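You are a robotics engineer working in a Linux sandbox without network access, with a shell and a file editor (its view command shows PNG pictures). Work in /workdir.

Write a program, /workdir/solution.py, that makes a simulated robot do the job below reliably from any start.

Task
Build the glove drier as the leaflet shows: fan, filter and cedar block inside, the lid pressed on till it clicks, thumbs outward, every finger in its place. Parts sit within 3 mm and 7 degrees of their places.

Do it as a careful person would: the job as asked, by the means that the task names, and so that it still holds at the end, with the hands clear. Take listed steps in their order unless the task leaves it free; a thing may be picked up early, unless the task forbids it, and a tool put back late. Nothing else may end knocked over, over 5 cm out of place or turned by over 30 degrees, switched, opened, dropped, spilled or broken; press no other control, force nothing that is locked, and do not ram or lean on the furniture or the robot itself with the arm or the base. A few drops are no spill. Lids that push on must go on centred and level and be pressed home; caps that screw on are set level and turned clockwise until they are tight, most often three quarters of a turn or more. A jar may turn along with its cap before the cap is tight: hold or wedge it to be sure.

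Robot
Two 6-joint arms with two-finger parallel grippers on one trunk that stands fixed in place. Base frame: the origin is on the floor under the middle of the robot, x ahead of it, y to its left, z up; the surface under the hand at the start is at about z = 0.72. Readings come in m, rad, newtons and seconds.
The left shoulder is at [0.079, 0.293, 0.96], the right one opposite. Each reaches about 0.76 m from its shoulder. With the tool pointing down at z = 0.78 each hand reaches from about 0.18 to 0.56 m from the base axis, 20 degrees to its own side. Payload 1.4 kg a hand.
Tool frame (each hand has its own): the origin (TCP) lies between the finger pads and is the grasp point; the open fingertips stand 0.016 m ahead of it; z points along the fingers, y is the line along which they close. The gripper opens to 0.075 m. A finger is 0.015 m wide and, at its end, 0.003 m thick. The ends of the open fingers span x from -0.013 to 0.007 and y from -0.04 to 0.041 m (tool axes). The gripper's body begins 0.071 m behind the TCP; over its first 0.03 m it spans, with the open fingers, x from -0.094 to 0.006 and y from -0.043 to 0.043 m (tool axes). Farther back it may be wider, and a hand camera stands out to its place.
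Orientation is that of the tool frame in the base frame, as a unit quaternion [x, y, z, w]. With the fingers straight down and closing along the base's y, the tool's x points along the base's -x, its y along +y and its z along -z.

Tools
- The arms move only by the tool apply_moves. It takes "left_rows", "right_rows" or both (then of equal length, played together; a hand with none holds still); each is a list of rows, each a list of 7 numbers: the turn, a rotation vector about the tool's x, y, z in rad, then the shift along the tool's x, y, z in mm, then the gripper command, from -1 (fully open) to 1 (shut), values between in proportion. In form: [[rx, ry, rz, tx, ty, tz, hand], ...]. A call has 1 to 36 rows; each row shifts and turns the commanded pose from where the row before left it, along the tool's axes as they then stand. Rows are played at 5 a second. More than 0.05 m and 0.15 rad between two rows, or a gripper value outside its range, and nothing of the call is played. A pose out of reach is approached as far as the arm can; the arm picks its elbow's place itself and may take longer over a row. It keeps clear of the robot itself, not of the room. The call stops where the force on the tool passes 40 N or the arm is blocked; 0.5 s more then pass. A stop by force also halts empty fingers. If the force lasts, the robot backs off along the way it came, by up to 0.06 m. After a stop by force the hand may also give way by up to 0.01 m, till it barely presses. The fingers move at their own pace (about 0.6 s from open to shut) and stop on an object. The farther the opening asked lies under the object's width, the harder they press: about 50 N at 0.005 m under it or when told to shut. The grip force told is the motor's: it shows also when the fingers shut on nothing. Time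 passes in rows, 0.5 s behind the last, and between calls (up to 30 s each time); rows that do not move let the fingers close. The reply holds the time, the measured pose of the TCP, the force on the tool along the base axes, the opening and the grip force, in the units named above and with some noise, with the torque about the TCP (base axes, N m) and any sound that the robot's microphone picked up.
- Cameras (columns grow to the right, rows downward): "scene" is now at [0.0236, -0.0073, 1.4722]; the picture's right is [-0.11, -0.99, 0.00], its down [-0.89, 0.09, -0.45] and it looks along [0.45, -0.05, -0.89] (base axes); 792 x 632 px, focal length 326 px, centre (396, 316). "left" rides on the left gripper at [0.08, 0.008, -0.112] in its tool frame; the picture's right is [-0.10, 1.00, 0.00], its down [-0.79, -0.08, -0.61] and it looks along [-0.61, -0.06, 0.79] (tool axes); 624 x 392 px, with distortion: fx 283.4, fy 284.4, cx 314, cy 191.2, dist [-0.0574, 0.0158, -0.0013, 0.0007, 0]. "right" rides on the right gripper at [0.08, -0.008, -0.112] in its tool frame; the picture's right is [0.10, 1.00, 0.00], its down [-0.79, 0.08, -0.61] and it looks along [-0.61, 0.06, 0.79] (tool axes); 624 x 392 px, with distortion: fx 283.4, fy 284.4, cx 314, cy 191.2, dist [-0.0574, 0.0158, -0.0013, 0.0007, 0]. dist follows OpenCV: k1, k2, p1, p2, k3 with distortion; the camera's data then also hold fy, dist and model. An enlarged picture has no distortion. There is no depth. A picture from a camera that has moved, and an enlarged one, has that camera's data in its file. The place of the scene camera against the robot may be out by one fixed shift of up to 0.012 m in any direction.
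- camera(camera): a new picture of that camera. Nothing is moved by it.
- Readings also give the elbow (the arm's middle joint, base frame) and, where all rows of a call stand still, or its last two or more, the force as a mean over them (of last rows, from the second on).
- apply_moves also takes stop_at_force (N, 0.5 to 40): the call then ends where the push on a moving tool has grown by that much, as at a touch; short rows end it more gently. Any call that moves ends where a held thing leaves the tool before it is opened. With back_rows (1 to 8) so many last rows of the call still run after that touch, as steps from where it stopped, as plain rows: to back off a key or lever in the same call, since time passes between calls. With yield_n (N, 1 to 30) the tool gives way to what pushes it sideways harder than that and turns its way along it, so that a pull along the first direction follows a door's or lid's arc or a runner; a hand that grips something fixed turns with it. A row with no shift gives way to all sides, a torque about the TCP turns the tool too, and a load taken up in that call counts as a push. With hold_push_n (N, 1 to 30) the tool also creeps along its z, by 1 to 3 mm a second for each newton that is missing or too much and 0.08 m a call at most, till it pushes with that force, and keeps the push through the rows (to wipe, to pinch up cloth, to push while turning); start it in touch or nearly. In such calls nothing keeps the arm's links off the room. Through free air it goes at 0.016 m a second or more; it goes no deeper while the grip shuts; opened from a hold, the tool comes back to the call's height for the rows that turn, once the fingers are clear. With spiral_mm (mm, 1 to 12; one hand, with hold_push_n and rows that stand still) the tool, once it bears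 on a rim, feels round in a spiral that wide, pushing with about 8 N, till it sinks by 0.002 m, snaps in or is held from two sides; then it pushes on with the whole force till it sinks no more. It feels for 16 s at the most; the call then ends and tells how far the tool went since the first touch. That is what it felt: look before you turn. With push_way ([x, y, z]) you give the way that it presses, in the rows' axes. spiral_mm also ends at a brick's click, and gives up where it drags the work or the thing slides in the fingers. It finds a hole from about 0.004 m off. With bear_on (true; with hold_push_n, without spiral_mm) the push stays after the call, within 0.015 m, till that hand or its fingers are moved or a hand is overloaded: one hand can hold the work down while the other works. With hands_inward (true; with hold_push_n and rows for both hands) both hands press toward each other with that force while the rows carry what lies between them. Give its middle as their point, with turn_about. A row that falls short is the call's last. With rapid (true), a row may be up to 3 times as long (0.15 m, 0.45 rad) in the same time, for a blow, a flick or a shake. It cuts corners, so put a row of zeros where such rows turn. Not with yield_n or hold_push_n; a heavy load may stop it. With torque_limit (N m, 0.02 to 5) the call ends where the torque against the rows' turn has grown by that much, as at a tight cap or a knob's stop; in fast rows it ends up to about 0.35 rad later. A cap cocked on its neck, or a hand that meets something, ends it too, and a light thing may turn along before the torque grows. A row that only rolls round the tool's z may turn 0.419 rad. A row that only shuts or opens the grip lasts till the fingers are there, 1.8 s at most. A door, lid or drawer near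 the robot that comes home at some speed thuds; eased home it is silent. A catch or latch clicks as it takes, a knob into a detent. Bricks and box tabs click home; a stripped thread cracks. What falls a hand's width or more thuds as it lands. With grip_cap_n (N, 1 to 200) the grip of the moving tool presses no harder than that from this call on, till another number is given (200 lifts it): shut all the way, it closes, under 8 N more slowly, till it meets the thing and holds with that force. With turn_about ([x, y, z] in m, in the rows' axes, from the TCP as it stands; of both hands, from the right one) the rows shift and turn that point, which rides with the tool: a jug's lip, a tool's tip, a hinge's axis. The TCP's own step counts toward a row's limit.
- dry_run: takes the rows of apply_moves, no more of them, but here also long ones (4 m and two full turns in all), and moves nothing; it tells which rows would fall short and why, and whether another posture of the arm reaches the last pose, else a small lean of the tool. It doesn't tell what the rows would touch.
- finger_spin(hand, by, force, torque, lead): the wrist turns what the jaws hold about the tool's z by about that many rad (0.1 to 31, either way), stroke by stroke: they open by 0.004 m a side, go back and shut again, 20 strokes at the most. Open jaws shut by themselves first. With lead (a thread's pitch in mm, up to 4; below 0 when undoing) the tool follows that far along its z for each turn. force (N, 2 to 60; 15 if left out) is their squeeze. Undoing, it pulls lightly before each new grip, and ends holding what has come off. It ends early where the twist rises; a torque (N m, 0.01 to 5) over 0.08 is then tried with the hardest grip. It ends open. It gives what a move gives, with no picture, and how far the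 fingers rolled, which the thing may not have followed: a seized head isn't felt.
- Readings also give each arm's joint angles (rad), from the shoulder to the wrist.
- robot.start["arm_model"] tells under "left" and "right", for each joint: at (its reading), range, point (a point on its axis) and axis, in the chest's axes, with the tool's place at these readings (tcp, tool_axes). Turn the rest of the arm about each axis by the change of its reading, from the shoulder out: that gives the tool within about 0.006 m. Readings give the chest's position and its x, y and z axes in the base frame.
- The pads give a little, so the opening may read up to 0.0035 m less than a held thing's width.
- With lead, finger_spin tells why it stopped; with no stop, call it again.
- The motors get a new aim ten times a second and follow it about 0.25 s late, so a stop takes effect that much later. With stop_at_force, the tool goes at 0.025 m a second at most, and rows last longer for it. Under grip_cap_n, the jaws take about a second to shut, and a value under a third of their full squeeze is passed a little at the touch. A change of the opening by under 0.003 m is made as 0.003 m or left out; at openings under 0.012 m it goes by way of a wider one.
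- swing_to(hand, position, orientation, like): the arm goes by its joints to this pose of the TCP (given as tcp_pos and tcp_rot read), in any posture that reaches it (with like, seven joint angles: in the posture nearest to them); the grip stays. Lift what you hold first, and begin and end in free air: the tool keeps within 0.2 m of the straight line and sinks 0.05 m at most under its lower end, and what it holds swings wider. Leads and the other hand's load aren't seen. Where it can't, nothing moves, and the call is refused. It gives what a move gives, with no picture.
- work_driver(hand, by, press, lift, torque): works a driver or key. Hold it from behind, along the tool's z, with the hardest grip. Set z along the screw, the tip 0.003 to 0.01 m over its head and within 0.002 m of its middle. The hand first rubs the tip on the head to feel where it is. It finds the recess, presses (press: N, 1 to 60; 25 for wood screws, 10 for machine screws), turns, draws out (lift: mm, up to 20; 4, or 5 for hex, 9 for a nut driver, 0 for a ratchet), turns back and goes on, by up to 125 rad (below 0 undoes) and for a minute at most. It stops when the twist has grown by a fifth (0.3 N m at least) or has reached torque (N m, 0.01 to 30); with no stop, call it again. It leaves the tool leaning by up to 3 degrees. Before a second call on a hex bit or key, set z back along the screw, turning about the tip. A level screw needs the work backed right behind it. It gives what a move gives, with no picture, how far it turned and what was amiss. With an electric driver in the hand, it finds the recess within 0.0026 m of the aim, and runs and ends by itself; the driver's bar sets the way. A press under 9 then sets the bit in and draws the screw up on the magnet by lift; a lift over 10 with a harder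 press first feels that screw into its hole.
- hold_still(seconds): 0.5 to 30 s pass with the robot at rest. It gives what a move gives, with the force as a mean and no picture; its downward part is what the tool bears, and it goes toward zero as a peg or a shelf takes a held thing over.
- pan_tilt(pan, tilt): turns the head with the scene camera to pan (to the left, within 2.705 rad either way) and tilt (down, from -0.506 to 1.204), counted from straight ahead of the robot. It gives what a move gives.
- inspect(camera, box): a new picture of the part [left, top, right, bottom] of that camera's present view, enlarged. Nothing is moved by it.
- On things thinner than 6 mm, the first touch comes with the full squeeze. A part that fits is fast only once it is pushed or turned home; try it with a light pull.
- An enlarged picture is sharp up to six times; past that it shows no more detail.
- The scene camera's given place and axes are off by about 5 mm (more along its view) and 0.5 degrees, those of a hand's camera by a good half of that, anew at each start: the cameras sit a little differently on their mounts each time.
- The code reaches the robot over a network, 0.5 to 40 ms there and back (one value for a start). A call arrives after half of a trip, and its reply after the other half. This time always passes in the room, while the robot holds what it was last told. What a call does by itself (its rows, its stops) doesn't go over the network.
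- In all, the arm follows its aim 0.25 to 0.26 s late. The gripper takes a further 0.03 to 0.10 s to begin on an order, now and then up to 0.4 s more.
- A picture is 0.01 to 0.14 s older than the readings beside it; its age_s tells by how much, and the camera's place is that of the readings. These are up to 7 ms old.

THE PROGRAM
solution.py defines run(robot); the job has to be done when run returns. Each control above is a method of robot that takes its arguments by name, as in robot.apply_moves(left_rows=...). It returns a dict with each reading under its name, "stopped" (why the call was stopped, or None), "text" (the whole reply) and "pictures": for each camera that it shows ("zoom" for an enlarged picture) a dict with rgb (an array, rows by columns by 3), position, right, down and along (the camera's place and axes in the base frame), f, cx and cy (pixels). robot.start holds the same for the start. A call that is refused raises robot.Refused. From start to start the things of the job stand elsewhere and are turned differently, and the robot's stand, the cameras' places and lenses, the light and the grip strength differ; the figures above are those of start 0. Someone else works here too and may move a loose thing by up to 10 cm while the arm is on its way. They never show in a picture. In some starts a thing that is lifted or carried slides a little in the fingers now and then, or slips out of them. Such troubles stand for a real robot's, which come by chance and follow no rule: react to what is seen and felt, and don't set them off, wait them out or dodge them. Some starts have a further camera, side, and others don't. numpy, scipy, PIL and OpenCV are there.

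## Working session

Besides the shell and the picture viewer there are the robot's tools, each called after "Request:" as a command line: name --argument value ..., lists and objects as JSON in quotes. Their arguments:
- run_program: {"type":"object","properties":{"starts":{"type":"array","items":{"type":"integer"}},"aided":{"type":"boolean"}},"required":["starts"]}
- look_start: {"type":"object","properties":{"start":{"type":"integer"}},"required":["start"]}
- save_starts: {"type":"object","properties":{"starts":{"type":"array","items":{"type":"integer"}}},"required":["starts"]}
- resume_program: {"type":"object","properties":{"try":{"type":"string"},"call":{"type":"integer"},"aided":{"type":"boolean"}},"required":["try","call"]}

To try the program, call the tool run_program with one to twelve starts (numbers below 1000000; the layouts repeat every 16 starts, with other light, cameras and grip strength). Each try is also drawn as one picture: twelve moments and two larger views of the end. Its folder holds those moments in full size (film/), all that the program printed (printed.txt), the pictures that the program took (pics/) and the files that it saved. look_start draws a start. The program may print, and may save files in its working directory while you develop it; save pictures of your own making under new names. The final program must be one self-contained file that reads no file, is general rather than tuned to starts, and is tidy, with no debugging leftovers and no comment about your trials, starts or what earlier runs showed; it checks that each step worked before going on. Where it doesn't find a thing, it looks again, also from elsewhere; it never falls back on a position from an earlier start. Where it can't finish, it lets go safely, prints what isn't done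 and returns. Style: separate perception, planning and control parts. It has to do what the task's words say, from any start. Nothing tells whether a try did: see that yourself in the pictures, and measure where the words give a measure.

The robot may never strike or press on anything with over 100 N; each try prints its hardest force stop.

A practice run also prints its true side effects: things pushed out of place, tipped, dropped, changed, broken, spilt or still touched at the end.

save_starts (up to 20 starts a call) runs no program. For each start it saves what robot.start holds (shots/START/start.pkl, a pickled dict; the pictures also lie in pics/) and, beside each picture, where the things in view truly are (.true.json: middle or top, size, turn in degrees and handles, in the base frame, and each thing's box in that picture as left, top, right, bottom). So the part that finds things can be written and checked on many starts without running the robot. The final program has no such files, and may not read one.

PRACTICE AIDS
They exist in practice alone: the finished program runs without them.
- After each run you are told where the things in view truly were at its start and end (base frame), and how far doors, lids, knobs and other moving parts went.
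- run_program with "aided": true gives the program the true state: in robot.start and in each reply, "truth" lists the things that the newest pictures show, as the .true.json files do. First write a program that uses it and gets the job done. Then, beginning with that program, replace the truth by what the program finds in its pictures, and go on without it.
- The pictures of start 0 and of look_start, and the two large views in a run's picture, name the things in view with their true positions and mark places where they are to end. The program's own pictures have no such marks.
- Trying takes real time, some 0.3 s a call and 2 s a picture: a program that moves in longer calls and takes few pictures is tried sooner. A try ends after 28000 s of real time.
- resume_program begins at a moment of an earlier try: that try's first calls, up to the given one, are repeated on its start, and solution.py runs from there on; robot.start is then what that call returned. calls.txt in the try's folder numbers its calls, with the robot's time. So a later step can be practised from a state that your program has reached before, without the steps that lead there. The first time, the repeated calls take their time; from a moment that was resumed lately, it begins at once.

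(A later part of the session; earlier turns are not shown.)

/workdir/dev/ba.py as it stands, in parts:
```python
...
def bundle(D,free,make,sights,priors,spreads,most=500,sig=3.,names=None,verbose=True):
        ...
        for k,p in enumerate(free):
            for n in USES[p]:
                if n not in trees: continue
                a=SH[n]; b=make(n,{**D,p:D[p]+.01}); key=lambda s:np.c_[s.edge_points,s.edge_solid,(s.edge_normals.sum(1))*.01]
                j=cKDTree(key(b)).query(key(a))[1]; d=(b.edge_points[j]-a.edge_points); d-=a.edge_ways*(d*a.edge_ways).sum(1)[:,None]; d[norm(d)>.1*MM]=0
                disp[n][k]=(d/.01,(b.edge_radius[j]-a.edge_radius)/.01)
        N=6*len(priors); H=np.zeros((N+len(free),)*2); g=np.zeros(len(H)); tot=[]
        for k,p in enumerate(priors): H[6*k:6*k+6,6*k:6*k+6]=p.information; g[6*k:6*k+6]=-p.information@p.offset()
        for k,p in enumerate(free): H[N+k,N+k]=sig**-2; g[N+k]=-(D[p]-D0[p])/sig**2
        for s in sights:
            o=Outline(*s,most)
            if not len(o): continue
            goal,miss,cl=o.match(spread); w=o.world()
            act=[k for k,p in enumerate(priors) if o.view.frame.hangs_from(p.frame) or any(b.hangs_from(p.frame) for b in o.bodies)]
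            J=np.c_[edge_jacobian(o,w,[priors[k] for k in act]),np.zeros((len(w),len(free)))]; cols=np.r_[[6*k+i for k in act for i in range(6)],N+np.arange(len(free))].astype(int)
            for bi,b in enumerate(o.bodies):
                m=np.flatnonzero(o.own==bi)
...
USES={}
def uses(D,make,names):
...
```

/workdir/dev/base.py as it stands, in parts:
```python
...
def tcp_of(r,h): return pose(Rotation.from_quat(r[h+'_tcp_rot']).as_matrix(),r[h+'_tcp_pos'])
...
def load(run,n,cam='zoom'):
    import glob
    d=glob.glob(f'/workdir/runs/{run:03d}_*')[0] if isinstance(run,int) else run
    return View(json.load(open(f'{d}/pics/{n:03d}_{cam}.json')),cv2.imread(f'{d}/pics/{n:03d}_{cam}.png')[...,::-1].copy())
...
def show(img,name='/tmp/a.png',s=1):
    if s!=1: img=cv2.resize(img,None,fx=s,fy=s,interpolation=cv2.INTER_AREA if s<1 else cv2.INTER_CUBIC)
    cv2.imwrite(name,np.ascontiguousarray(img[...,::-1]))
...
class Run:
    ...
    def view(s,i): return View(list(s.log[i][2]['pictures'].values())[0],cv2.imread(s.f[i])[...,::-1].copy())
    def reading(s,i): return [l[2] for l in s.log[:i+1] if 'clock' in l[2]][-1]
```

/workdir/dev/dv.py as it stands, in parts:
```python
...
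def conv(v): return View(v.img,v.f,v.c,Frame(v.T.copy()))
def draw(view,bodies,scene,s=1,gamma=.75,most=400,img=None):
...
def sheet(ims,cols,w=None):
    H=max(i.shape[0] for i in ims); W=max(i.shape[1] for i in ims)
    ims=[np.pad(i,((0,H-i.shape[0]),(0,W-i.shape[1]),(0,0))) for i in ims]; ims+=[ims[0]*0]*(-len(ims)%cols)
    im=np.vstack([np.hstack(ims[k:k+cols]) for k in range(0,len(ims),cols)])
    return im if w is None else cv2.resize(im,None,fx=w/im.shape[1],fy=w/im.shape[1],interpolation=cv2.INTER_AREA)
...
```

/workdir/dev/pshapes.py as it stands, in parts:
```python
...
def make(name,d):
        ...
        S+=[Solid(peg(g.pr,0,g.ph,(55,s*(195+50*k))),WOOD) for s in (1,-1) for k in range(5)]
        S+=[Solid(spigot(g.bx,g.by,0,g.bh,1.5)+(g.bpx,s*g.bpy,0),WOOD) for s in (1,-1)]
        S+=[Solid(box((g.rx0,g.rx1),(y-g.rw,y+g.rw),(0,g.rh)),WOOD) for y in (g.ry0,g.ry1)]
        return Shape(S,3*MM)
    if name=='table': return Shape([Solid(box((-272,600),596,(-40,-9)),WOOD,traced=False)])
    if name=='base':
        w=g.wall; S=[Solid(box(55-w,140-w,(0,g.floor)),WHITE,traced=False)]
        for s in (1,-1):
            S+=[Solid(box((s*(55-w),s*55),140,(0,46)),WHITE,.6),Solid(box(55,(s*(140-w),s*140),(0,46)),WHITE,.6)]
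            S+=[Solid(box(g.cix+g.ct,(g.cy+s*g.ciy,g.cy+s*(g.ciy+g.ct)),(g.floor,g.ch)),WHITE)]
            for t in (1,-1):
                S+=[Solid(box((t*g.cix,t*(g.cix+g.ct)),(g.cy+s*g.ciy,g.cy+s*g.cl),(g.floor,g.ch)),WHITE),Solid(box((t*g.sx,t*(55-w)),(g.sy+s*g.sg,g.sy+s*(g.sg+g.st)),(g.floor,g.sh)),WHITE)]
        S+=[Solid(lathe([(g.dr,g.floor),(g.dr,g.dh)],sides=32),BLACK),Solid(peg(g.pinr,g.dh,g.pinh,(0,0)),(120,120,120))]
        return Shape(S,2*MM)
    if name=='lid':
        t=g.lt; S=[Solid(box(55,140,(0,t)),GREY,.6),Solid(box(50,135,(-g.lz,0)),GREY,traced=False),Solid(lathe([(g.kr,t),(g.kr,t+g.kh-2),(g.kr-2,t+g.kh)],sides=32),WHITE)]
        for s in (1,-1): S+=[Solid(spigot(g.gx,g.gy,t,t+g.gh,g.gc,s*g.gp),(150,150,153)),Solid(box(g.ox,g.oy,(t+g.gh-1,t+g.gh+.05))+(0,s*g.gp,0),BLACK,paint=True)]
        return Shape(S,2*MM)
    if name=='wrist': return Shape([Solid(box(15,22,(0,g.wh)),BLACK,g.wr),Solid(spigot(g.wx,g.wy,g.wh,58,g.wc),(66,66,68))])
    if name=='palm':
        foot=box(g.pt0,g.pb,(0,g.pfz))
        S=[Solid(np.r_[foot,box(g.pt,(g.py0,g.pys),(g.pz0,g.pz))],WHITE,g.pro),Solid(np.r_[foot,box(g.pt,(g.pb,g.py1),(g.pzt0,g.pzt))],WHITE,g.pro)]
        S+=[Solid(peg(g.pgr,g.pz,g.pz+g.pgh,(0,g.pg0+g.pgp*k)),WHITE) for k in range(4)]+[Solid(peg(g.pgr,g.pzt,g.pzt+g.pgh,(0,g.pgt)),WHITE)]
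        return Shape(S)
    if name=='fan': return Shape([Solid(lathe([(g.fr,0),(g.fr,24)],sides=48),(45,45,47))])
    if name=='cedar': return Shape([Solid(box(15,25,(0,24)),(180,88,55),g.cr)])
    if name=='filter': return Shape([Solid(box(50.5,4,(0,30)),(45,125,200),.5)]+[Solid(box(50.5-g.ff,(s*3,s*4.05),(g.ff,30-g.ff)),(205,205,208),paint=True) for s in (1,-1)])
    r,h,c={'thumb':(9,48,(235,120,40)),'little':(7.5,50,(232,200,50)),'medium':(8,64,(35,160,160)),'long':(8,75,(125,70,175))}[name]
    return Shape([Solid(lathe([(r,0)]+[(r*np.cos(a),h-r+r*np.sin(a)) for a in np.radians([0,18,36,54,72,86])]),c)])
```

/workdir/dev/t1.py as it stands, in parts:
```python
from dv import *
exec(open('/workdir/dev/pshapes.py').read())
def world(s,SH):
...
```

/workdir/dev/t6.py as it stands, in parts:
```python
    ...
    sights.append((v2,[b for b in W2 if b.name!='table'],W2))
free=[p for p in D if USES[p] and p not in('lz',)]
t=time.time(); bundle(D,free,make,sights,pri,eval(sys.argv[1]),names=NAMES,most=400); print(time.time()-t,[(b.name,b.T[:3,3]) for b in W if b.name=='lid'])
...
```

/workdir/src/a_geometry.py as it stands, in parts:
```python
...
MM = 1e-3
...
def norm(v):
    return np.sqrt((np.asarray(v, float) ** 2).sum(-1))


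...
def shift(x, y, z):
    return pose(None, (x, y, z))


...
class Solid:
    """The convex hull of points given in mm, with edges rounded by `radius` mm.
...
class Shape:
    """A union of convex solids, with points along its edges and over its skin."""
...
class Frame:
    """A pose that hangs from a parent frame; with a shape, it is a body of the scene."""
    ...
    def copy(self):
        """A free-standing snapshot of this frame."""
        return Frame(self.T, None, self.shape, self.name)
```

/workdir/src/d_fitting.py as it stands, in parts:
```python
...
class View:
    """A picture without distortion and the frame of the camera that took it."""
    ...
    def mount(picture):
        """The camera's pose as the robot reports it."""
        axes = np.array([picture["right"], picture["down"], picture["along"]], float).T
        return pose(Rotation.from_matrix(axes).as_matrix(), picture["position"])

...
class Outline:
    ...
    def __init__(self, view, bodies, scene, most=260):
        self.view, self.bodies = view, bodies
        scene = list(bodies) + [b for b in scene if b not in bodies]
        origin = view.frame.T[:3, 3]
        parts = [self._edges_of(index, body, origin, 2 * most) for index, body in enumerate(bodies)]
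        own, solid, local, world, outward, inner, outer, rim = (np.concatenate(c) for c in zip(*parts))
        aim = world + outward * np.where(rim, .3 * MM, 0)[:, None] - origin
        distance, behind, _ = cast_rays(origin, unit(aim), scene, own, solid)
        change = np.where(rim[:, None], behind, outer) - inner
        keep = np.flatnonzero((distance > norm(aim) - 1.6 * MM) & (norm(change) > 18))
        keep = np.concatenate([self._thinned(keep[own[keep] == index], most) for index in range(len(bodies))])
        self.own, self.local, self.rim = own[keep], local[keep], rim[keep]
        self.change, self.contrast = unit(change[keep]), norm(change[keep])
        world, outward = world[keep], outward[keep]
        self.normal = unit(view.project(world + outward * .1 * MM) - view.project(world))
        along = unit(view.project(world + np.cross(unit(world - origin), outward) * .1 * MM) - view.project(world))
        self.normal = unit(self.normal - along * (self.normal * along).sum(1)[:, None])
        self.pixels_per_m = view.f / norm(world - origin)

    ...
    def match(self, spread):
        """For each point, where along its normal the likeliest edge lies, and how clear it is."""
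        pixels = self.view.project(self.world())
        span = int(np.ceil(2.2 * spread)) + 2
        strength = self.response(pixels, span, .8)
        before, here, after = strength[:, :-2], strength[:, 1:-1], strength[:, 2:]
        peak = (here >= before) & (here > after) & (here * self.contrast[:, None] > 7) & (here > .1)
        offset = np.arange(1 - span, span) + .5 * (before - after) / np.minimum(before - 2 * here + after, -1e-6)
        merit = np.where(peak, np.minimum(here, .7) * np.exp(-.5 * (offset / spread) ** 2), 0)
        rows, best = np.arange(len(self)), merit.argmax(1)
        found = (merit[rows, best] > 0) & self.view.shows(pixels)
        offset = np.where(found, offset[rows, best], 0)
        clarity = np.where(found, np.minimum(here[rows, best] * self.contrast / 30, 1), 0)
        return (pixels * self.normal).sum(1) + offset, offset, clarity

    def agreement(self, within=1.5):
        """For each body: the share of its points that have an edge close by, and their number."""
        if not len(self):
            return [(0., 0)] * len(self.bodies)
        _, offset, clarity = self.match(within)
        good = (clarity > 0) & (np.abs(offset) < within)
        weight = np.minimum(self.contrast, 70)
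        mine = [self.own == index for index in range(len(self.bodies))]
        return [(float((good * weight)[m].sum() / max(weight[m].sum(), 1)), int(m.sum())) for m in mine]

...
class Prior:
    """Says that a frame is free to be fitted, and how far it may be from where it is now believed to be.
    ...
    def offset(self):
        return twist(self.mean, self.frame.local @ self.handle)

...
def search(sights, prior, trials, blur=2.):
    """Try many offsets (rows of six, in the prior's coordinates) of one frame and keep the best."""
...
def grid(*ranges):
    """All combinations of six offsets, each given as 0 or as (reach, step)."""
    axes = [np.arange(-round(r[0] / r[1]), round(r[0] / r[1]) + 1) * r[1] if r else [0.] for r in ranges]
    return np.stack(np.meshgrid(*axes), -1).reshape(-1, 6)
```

```bash
cd /workdir/dev; sed -i "s/H\[N+k,N+k\]=sig\*\*-2;/H[N+k,N+k]=sig**-2+20;/" ba.py; sed -i "s/p not in('lz',)/p not in('lz','lt','pro','cr')/" t6.py; python3 t6.py "(8,8,6,6,5,4,3,3,2,2)"
```

```text
spread 8 inl 0.48 step 6.23
spread 8 inl 0.594 step 5.3
spread 6 inl 0.643 step 4.83
spread 6 inl 0.677 step 3.28
spread 5 inl 0.694 step 2.74
spread 4 inl 0.706 step 2.28
spread 3 inl 0.724 step 1.74
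spread 3 inl 0.735 step 1.13
spread 2 inl 0.741 step 0.43
spread 2 inl 0.743 step 0.33
mx0=-230.48, mx1=109.66, my=440.42, mb=4.09, pr=4.05, ph=10.00, bx=8.62, by=14.64, bh=12.05, bpx=-44.80, bpy=300.58, rx0=-164.73, rx1=-125.42, ry0=-362.63, ry1=-378.15, rw=3.03, rh=8.26, wall=4.32, floor=7.64, dr=19.20, dh=12.16, pinr=2.43, pinh=34.52, cy=88.22, cix=15.59, ciy=25.66, ct=3.03, ch=16.07, cl=12.25, sy=-80.03, sg=4.36, st=4.08, sx=43.12, sh=35.32, kr=14.02, kh=20.24, gx=8.97, gy=15.14, gh=17.10, gp=72.13, gc=0.43, ox=4.84, oy=10.90, wh=40.54, wr=4.71, wx=8.95, wy=14.69, wc=1.12, pt0=13.89, pt=14.17, pfz=5.44?, py0=-47.87, py1=75.37, pb=22.26, pz=61.43, pz0=31.14, pzt=37.48, pzt0=29.70, pys=48.21, pgr=4.33, pgh=16.54, pg0=-35.91, pgp=24.06, pgt=64.34, fr=27.91, ff=3.61
121.30023074150085 [('lid', array([0.2897, 0.0219, 0.7363]))]
```

View /tmp/a.png

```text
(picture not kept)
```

```bash
cd /workdir
cd dev; python3 - <<'E'
import json
s=open('../src/d_fitting.py').read()
s=s.replace("""        self.own, self.local, self.rim = own[keep], local[keep], rim[keep]
""","""        self.own, self.local = own[keep], local[keep]
        self.trust = np.where(rim & (distance < norm(aim) + 2 * MM), .25, 1.)[keep]   # shadows blur contact lines
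""")
s=s.replace("np.minimum(here[rows, best] * self.contrast / 30, 1), 0)","np.minimum(here[rows, best] * self.contrast / 30, 1) * self.trust, 0)")
s=s.replace("weight = np.minimum(self.contrast, 70)","weight = np.minimum(self.contrast, 70) * self.trust")
open('../src/d_fitting.py','w').write(s)
D=json.load(open('D.json')); D.update(gh=18,gc=1.5,wc=1.5,wh=40,wx=9,wy=15,wall=4,pz=62,pgh=16,pzt=38,wro=.8,pc=.8,kc=2); json.dump(D,open('D.json','w'))
s=open('pshapes.py').read()
s=s.replace("WHITE,.6)","WHITE,g.wro)").replace("g.pg0+g.pgp*k))","g.pg0+g.pgp*k),g.pc)").replace("(0,g.pgt))","(0,g.pgt),g.pc)").replace("t+g.kh-2),(g.kr-2,","t+g.kh-g.kc),(g.kr-g.kc,")
open('pshapes.py','w').write(s)
E
sed -i "s/p not in('lz','lt','pro','cr')/p not in('lz','lt','pfz')/" t6.py; python3 t6.py "(3,3,2,2,2,1.5,1.5,1.5)" | tail -3
```

```text
Traceback (most recent call last):
  File "/workdir/dev/t6.py", line 1, in <module>
    from t5 import *
  File "/workdir/dev/t5.py", line 2, in <module>
    import t2
  File "/workdir/dev/t2.py", line 2, in <module>
    SH={n:make(n,D) for n in NAMES}
          ~~~~^^^^^
  File "<string>", line 22, in make
AttributeError: type object 'g' has no attribute 'wro'. Did you mean: 'pro'?
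```

```bash
cd /workdir/dev; cat > t7.py <<'E'
from ba import *
FD=dict(zt=16,xf=6,xf2=6,xb0=-6,xb1=-37,z1=-14,t0=2.6,t1=7,z2=-52,t2=23,yi=1.5,yi1=.1,xb2=-62,rr=.8)
def fmake(name,d):
    g=type('g',(),d); s=1 if name=='fp' else -1
    xf1=g.xf+(g.xf2-g.xf)*(g.zt-g.z1)/(g.zt-g.z2)
    mid=box((g.xb1,xf1),(s*g.yi1,s*g.t1),(g.z1,g.z1)); lo=box((g.xb2,g.xf2),(s*g.yi,s*g.t2),(g.z2,g.z2))
    return Shape([Solid(np.r_[box((g.xb0,g.xf),(0,s*g.t0),(g.zt,g.zt)),mid],(42,42,42)),Solid(np.r_[mid,lo],(42,42,42)),
       Solid(np.r_[box((-62,g.xf2-1),(s*g.yi,s*(g.t2-1)),(-66,g.z2)),box((-90,-62),(s*g.yi,s*(g.t2-1)),(-66,-49)),box((-58,-50),(s*g.yi,s*15),(-38,-38))],(42,42,42),traced=False)],1*MM)
SHF={n:fmake(n,FD) for n in('fp','fm')}; uses(FD,fmake,list(SHF))
BODY=Shape([Solid(box((-94,8),45,(-92,-66)),BLACK,traced=False)])
sights=[]; pri=[]; eyes={}
def add(key,h,r,hv):
    M=inv(B.tcp_of(r,h))@hv.frame.T
    if key not in eyes: eyes[key]=Frame(M); pri.append(Prior(eyes[key],.003,.005,pivot=np.zeros(3)))
    hv.frame=eyes[key]; w=r[h+'_width']
    F=[Frame(shift(0,s*w/2,0),None,SHF[n],n) for s,n in((1,'fp'),(-1,'fm'))]; sights.append((hv,F,F+[Frame(None,None,BODY)]))
R=B.Run(6)
for i in (104,105,107,108,110,111,113,114,270,271,273,274,276,277,279,280):
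    h=R.log[i][1]['camera']; add((6,h),h,R.reading(i),conv(R.view(i)))
R=B.Run(7)
for i in (18,21,85,88,93,101,109): 
    h=R.log[i][1]['camera']; add((7,h),h,R.reading(i),conv(R.view(i)))
for s in range(1,16):
    d=pickle.load(open(f'/workdir/shots/{s}/start.pkl','rb'))
    for h in B.SIDE:
        p=d['pictures'][h]; K=np.array([[p['f'],0,p['cx']-.5],[0,p['fy'],p['cy']-.5],[0,0,1]]); K2=K.copy(); K2[1,1]=K[0,0]
        add((s+100,h),h,d,View(cv2.undistort(p['rgb'],K,np.array(p['dist']),None,K2),p['f'],K[:2,2],Frame(View.mount(p))))
        if s<3: print(h,eyes[(s+100,h)].T[:3,3],p['f'],p['cx'],p['cy'])
for p in pri:
    ss=[s for s in sights if s[0].frame is p.frame]
    search(ss[:1],p,grid((.006,.0007),(.006,.0007),(.006,.0015),0,0,0),1.5); fit(ss,[p],(5,3,2))
bundle(FD,[p for p in FD if USES[p] and p not in('xb2',)],fmake,sights,pri,(6,5,4,3,3,2,2,2,1.5,1.5),names=list(SHF))
O=np.array([p.offset() for p in pri]); print(O[:4]*1000); print(O.mean(0)*1000,O.std(0)*1000)
show(sheet([draw(*sights[k],gamma=.55) for k in (1,3,4,6,13,30)],3,1700))
E
python3 t7.py | tail -14
```

```text
spread 4 inl 0.81 step 1.08
spread 3 inl 0.815 step 0.74
spread 3 inl 0.82 step 0.74
spread 2 inl 0.823 step 0.59
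spread 2 inl 0.825 step 0.55
spread 2 inl 0.826 step 0.45
spread 1.5 inl 0.826 step 0.36
spread 1.5 inl 0.825 step 0.34
zt=15.40, xf=6.54, xf2=8.82, xb0=-5.67, xb1=-29.14, z1=-12.19, t0=2.83, t1=7.14, z2=-53.91, t2=22.98, yi=2.72, yi1=0.79
[[ 5.4381 -0.07   -1.5172  1.5919  3.3133  3.8511]
 [ 0.4619  1.5729 -3.3089 -1.7616  0.1301  3.6549]
 [-2.005  -3.12    4.689  -4.6837 -0.5645 -0.8086]
 [ 5.1391  0.0255 -0.8768 -3.8913  0.8116  0.2947]]
[ 1.3403 -0.1728 -0.1974  0.1793 -0.299  -0.0457] [2.6136 1.8045 2.5468 3.0621 3.8016 3.0666]
```

```bash
cd /workdir && ls -la . src dev && cat dev/D.json && wc -l src/*.py dev/*.py
```

```text
.:
total 40
drwxr-xr-x  8 agent agent 4096 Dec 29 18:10 .
drwxr-xr-x 22 root  root  4096 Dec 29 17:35 ..
drwxr-xr-x  3 agent agent 4096 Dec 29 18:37 dev
drwxr-xr-x  2 agent agent 4096 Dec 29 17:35 pics
drwxr-xr-x 10 agent agent 4096 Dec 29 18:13 runs
drwxr-xr-x 18 agent agent 4096 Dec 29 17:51 shots
-rw-r--r--  1 agent agent 2580 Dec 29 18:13 solution.py
drwxr-xr-x  2 agent agent 4096 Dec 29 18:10 src
drwxr-xr-x  3 agent agent 4096 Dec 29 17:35 start0

dev:
total 252
drwxr-xr-x 3 agent agent   4096 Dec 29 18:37 .
drwxr-xr-x 8 agent agent   4096 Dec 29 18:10 ..
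-rw-r--r-- 1 agent agent   1678 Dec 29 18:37 D.json
drwxr-xr-x 2 agent agent   4096 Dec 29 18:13 __pycache__
-rw-r--r-- 1 agent agent   3376 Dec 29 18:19 ba.py
-rw-r--r-- 1 agent agent   7353 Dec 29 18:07 base.py
-rw-r--r-- 1 agent agent   1670 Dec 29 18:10 dv.py
-rw-r--r-- 1 agent agent 191631 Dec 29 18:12 kin6.pkl
-rw-r--r-- 1 agent agent   3586 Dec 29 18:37 pshapes.py
-rw-r--r-- 1 agent agent   1696 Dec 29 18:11 t1.py
-rw-r--r-- 1 agent agent   2231 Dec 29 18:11 t2.py
-rw-r--r-- 1 agent agent   2032 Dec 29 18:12 t3.py
-rw-r--r-- 1 agent agent   1095 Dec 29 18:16 t4.py
-rw-r--r-- 1 agent agent   1257 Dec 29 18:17 t5.py
-rw-r--r-- 1 agent agent   1609 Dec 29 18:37 t6.py
-rw-r--r-- 1 agent agent   2279 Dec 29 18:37 t7.py

src:
total 36
drwxr-xr-x 2 agent agent  4096 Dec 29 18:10 .
drwxr-xr-x 8 agent agent  4096 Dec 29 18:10 ..
-rw-r--r-- 1 agent agent  9724 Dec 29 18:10 a_geometry.py
-rw-r--r-- 1 agent agent 14795 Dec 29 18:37 d_fitting.py
{"mx0": -230.48271774757782, "mx1": 109.66013450827509, "my": 440.4236918484696, "mb": 4.088616260652926, "pr": 4.045269073809277, "ph": 10.002486116506658, "bx": 8.623021110947638, "by": 14.640585007795087, "bh": 12.049240427945703, "bpx": -44.804577873529674, "bpy": 300.57504712618544, "rx0": -164.73248982362563, "rx1": -125.4186144339615, "ry0": -362.6277886563, "ry1": -378.1463538191624, "rw": 3.0305667224580146, "rh": 8.263446221434851, "wall": 4, "floor": 7.644287421844559, "dr": 19.196180439415706, "dh": 12.161288985805317, "pinr": 2.428644914504492, "pinh": 34.519423009224475, "cy": 88.21957547632479, "cix": 15.58940064773684, "ciy": 25.662417449546503, "ct": 3.031852202057741, "ch": 16.066126220698077, "cl": 12.248376987209054, "sy": -80.02744750139033, "sg": 4.362859832712005, "st": 4.076125136622932, "sx": 43.115060210634425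, "sh": 35.31936126354998, "lz": 6, "lt": 4, "kr": 14.022251685654556, "kh": 20.235776370038206, "gx": 8.97361021185573, "gy": 15.136852437957565, "gh": 18, "gp": 72.12683547058984, "gc": 1.5, "ox": 4.835230459080791, "oy": 10.895627411564762, "wh": 40, "wr": 4.706815811577939, "wx": 9, "wy": 15, "wc": 1.5, "pt0": 13.886782990785173, "pt": 14.173409809894316, "pfz": 5.43829894743972, "py0": -47.86889105497018, "py1": 75.37457627765806, "pb": 22.255392879598723, "pz": 62, "pz0": 31.14118607362166, "pzt": 38, "pzt0": 29.70114362077843, "pys": 48.210241168274116, "pgr": 4.334417730367784, "pgh": 16, "pg0": -35.91303554939777, "pgp": 24.063605647938015, "pgt": 64.33695847943596, "pro": 1.2, "fr": 27.909517597587644, "fi": 22, "hr": 6.5, "hh": 22, "hi": 3.2, "cr": 1.2, "ff": 3.607679815271928, "wro": 0.8, "pc": 0.8, "kc": 2}  260 src/a_geometry.py
  276 src/d_fitting.py
   50 dev/ba.py
  141 dev/base.py
   24 dev/dv.py
   42 dev/pshapes.py
   24 dev/t1.py
   34 dev/t2.py
   33 dev/t3.py
   15 dev/t4.py
   23 dev/t5.py
   24 dev/t6.py
   34 dev/t7.py
  980 total
```

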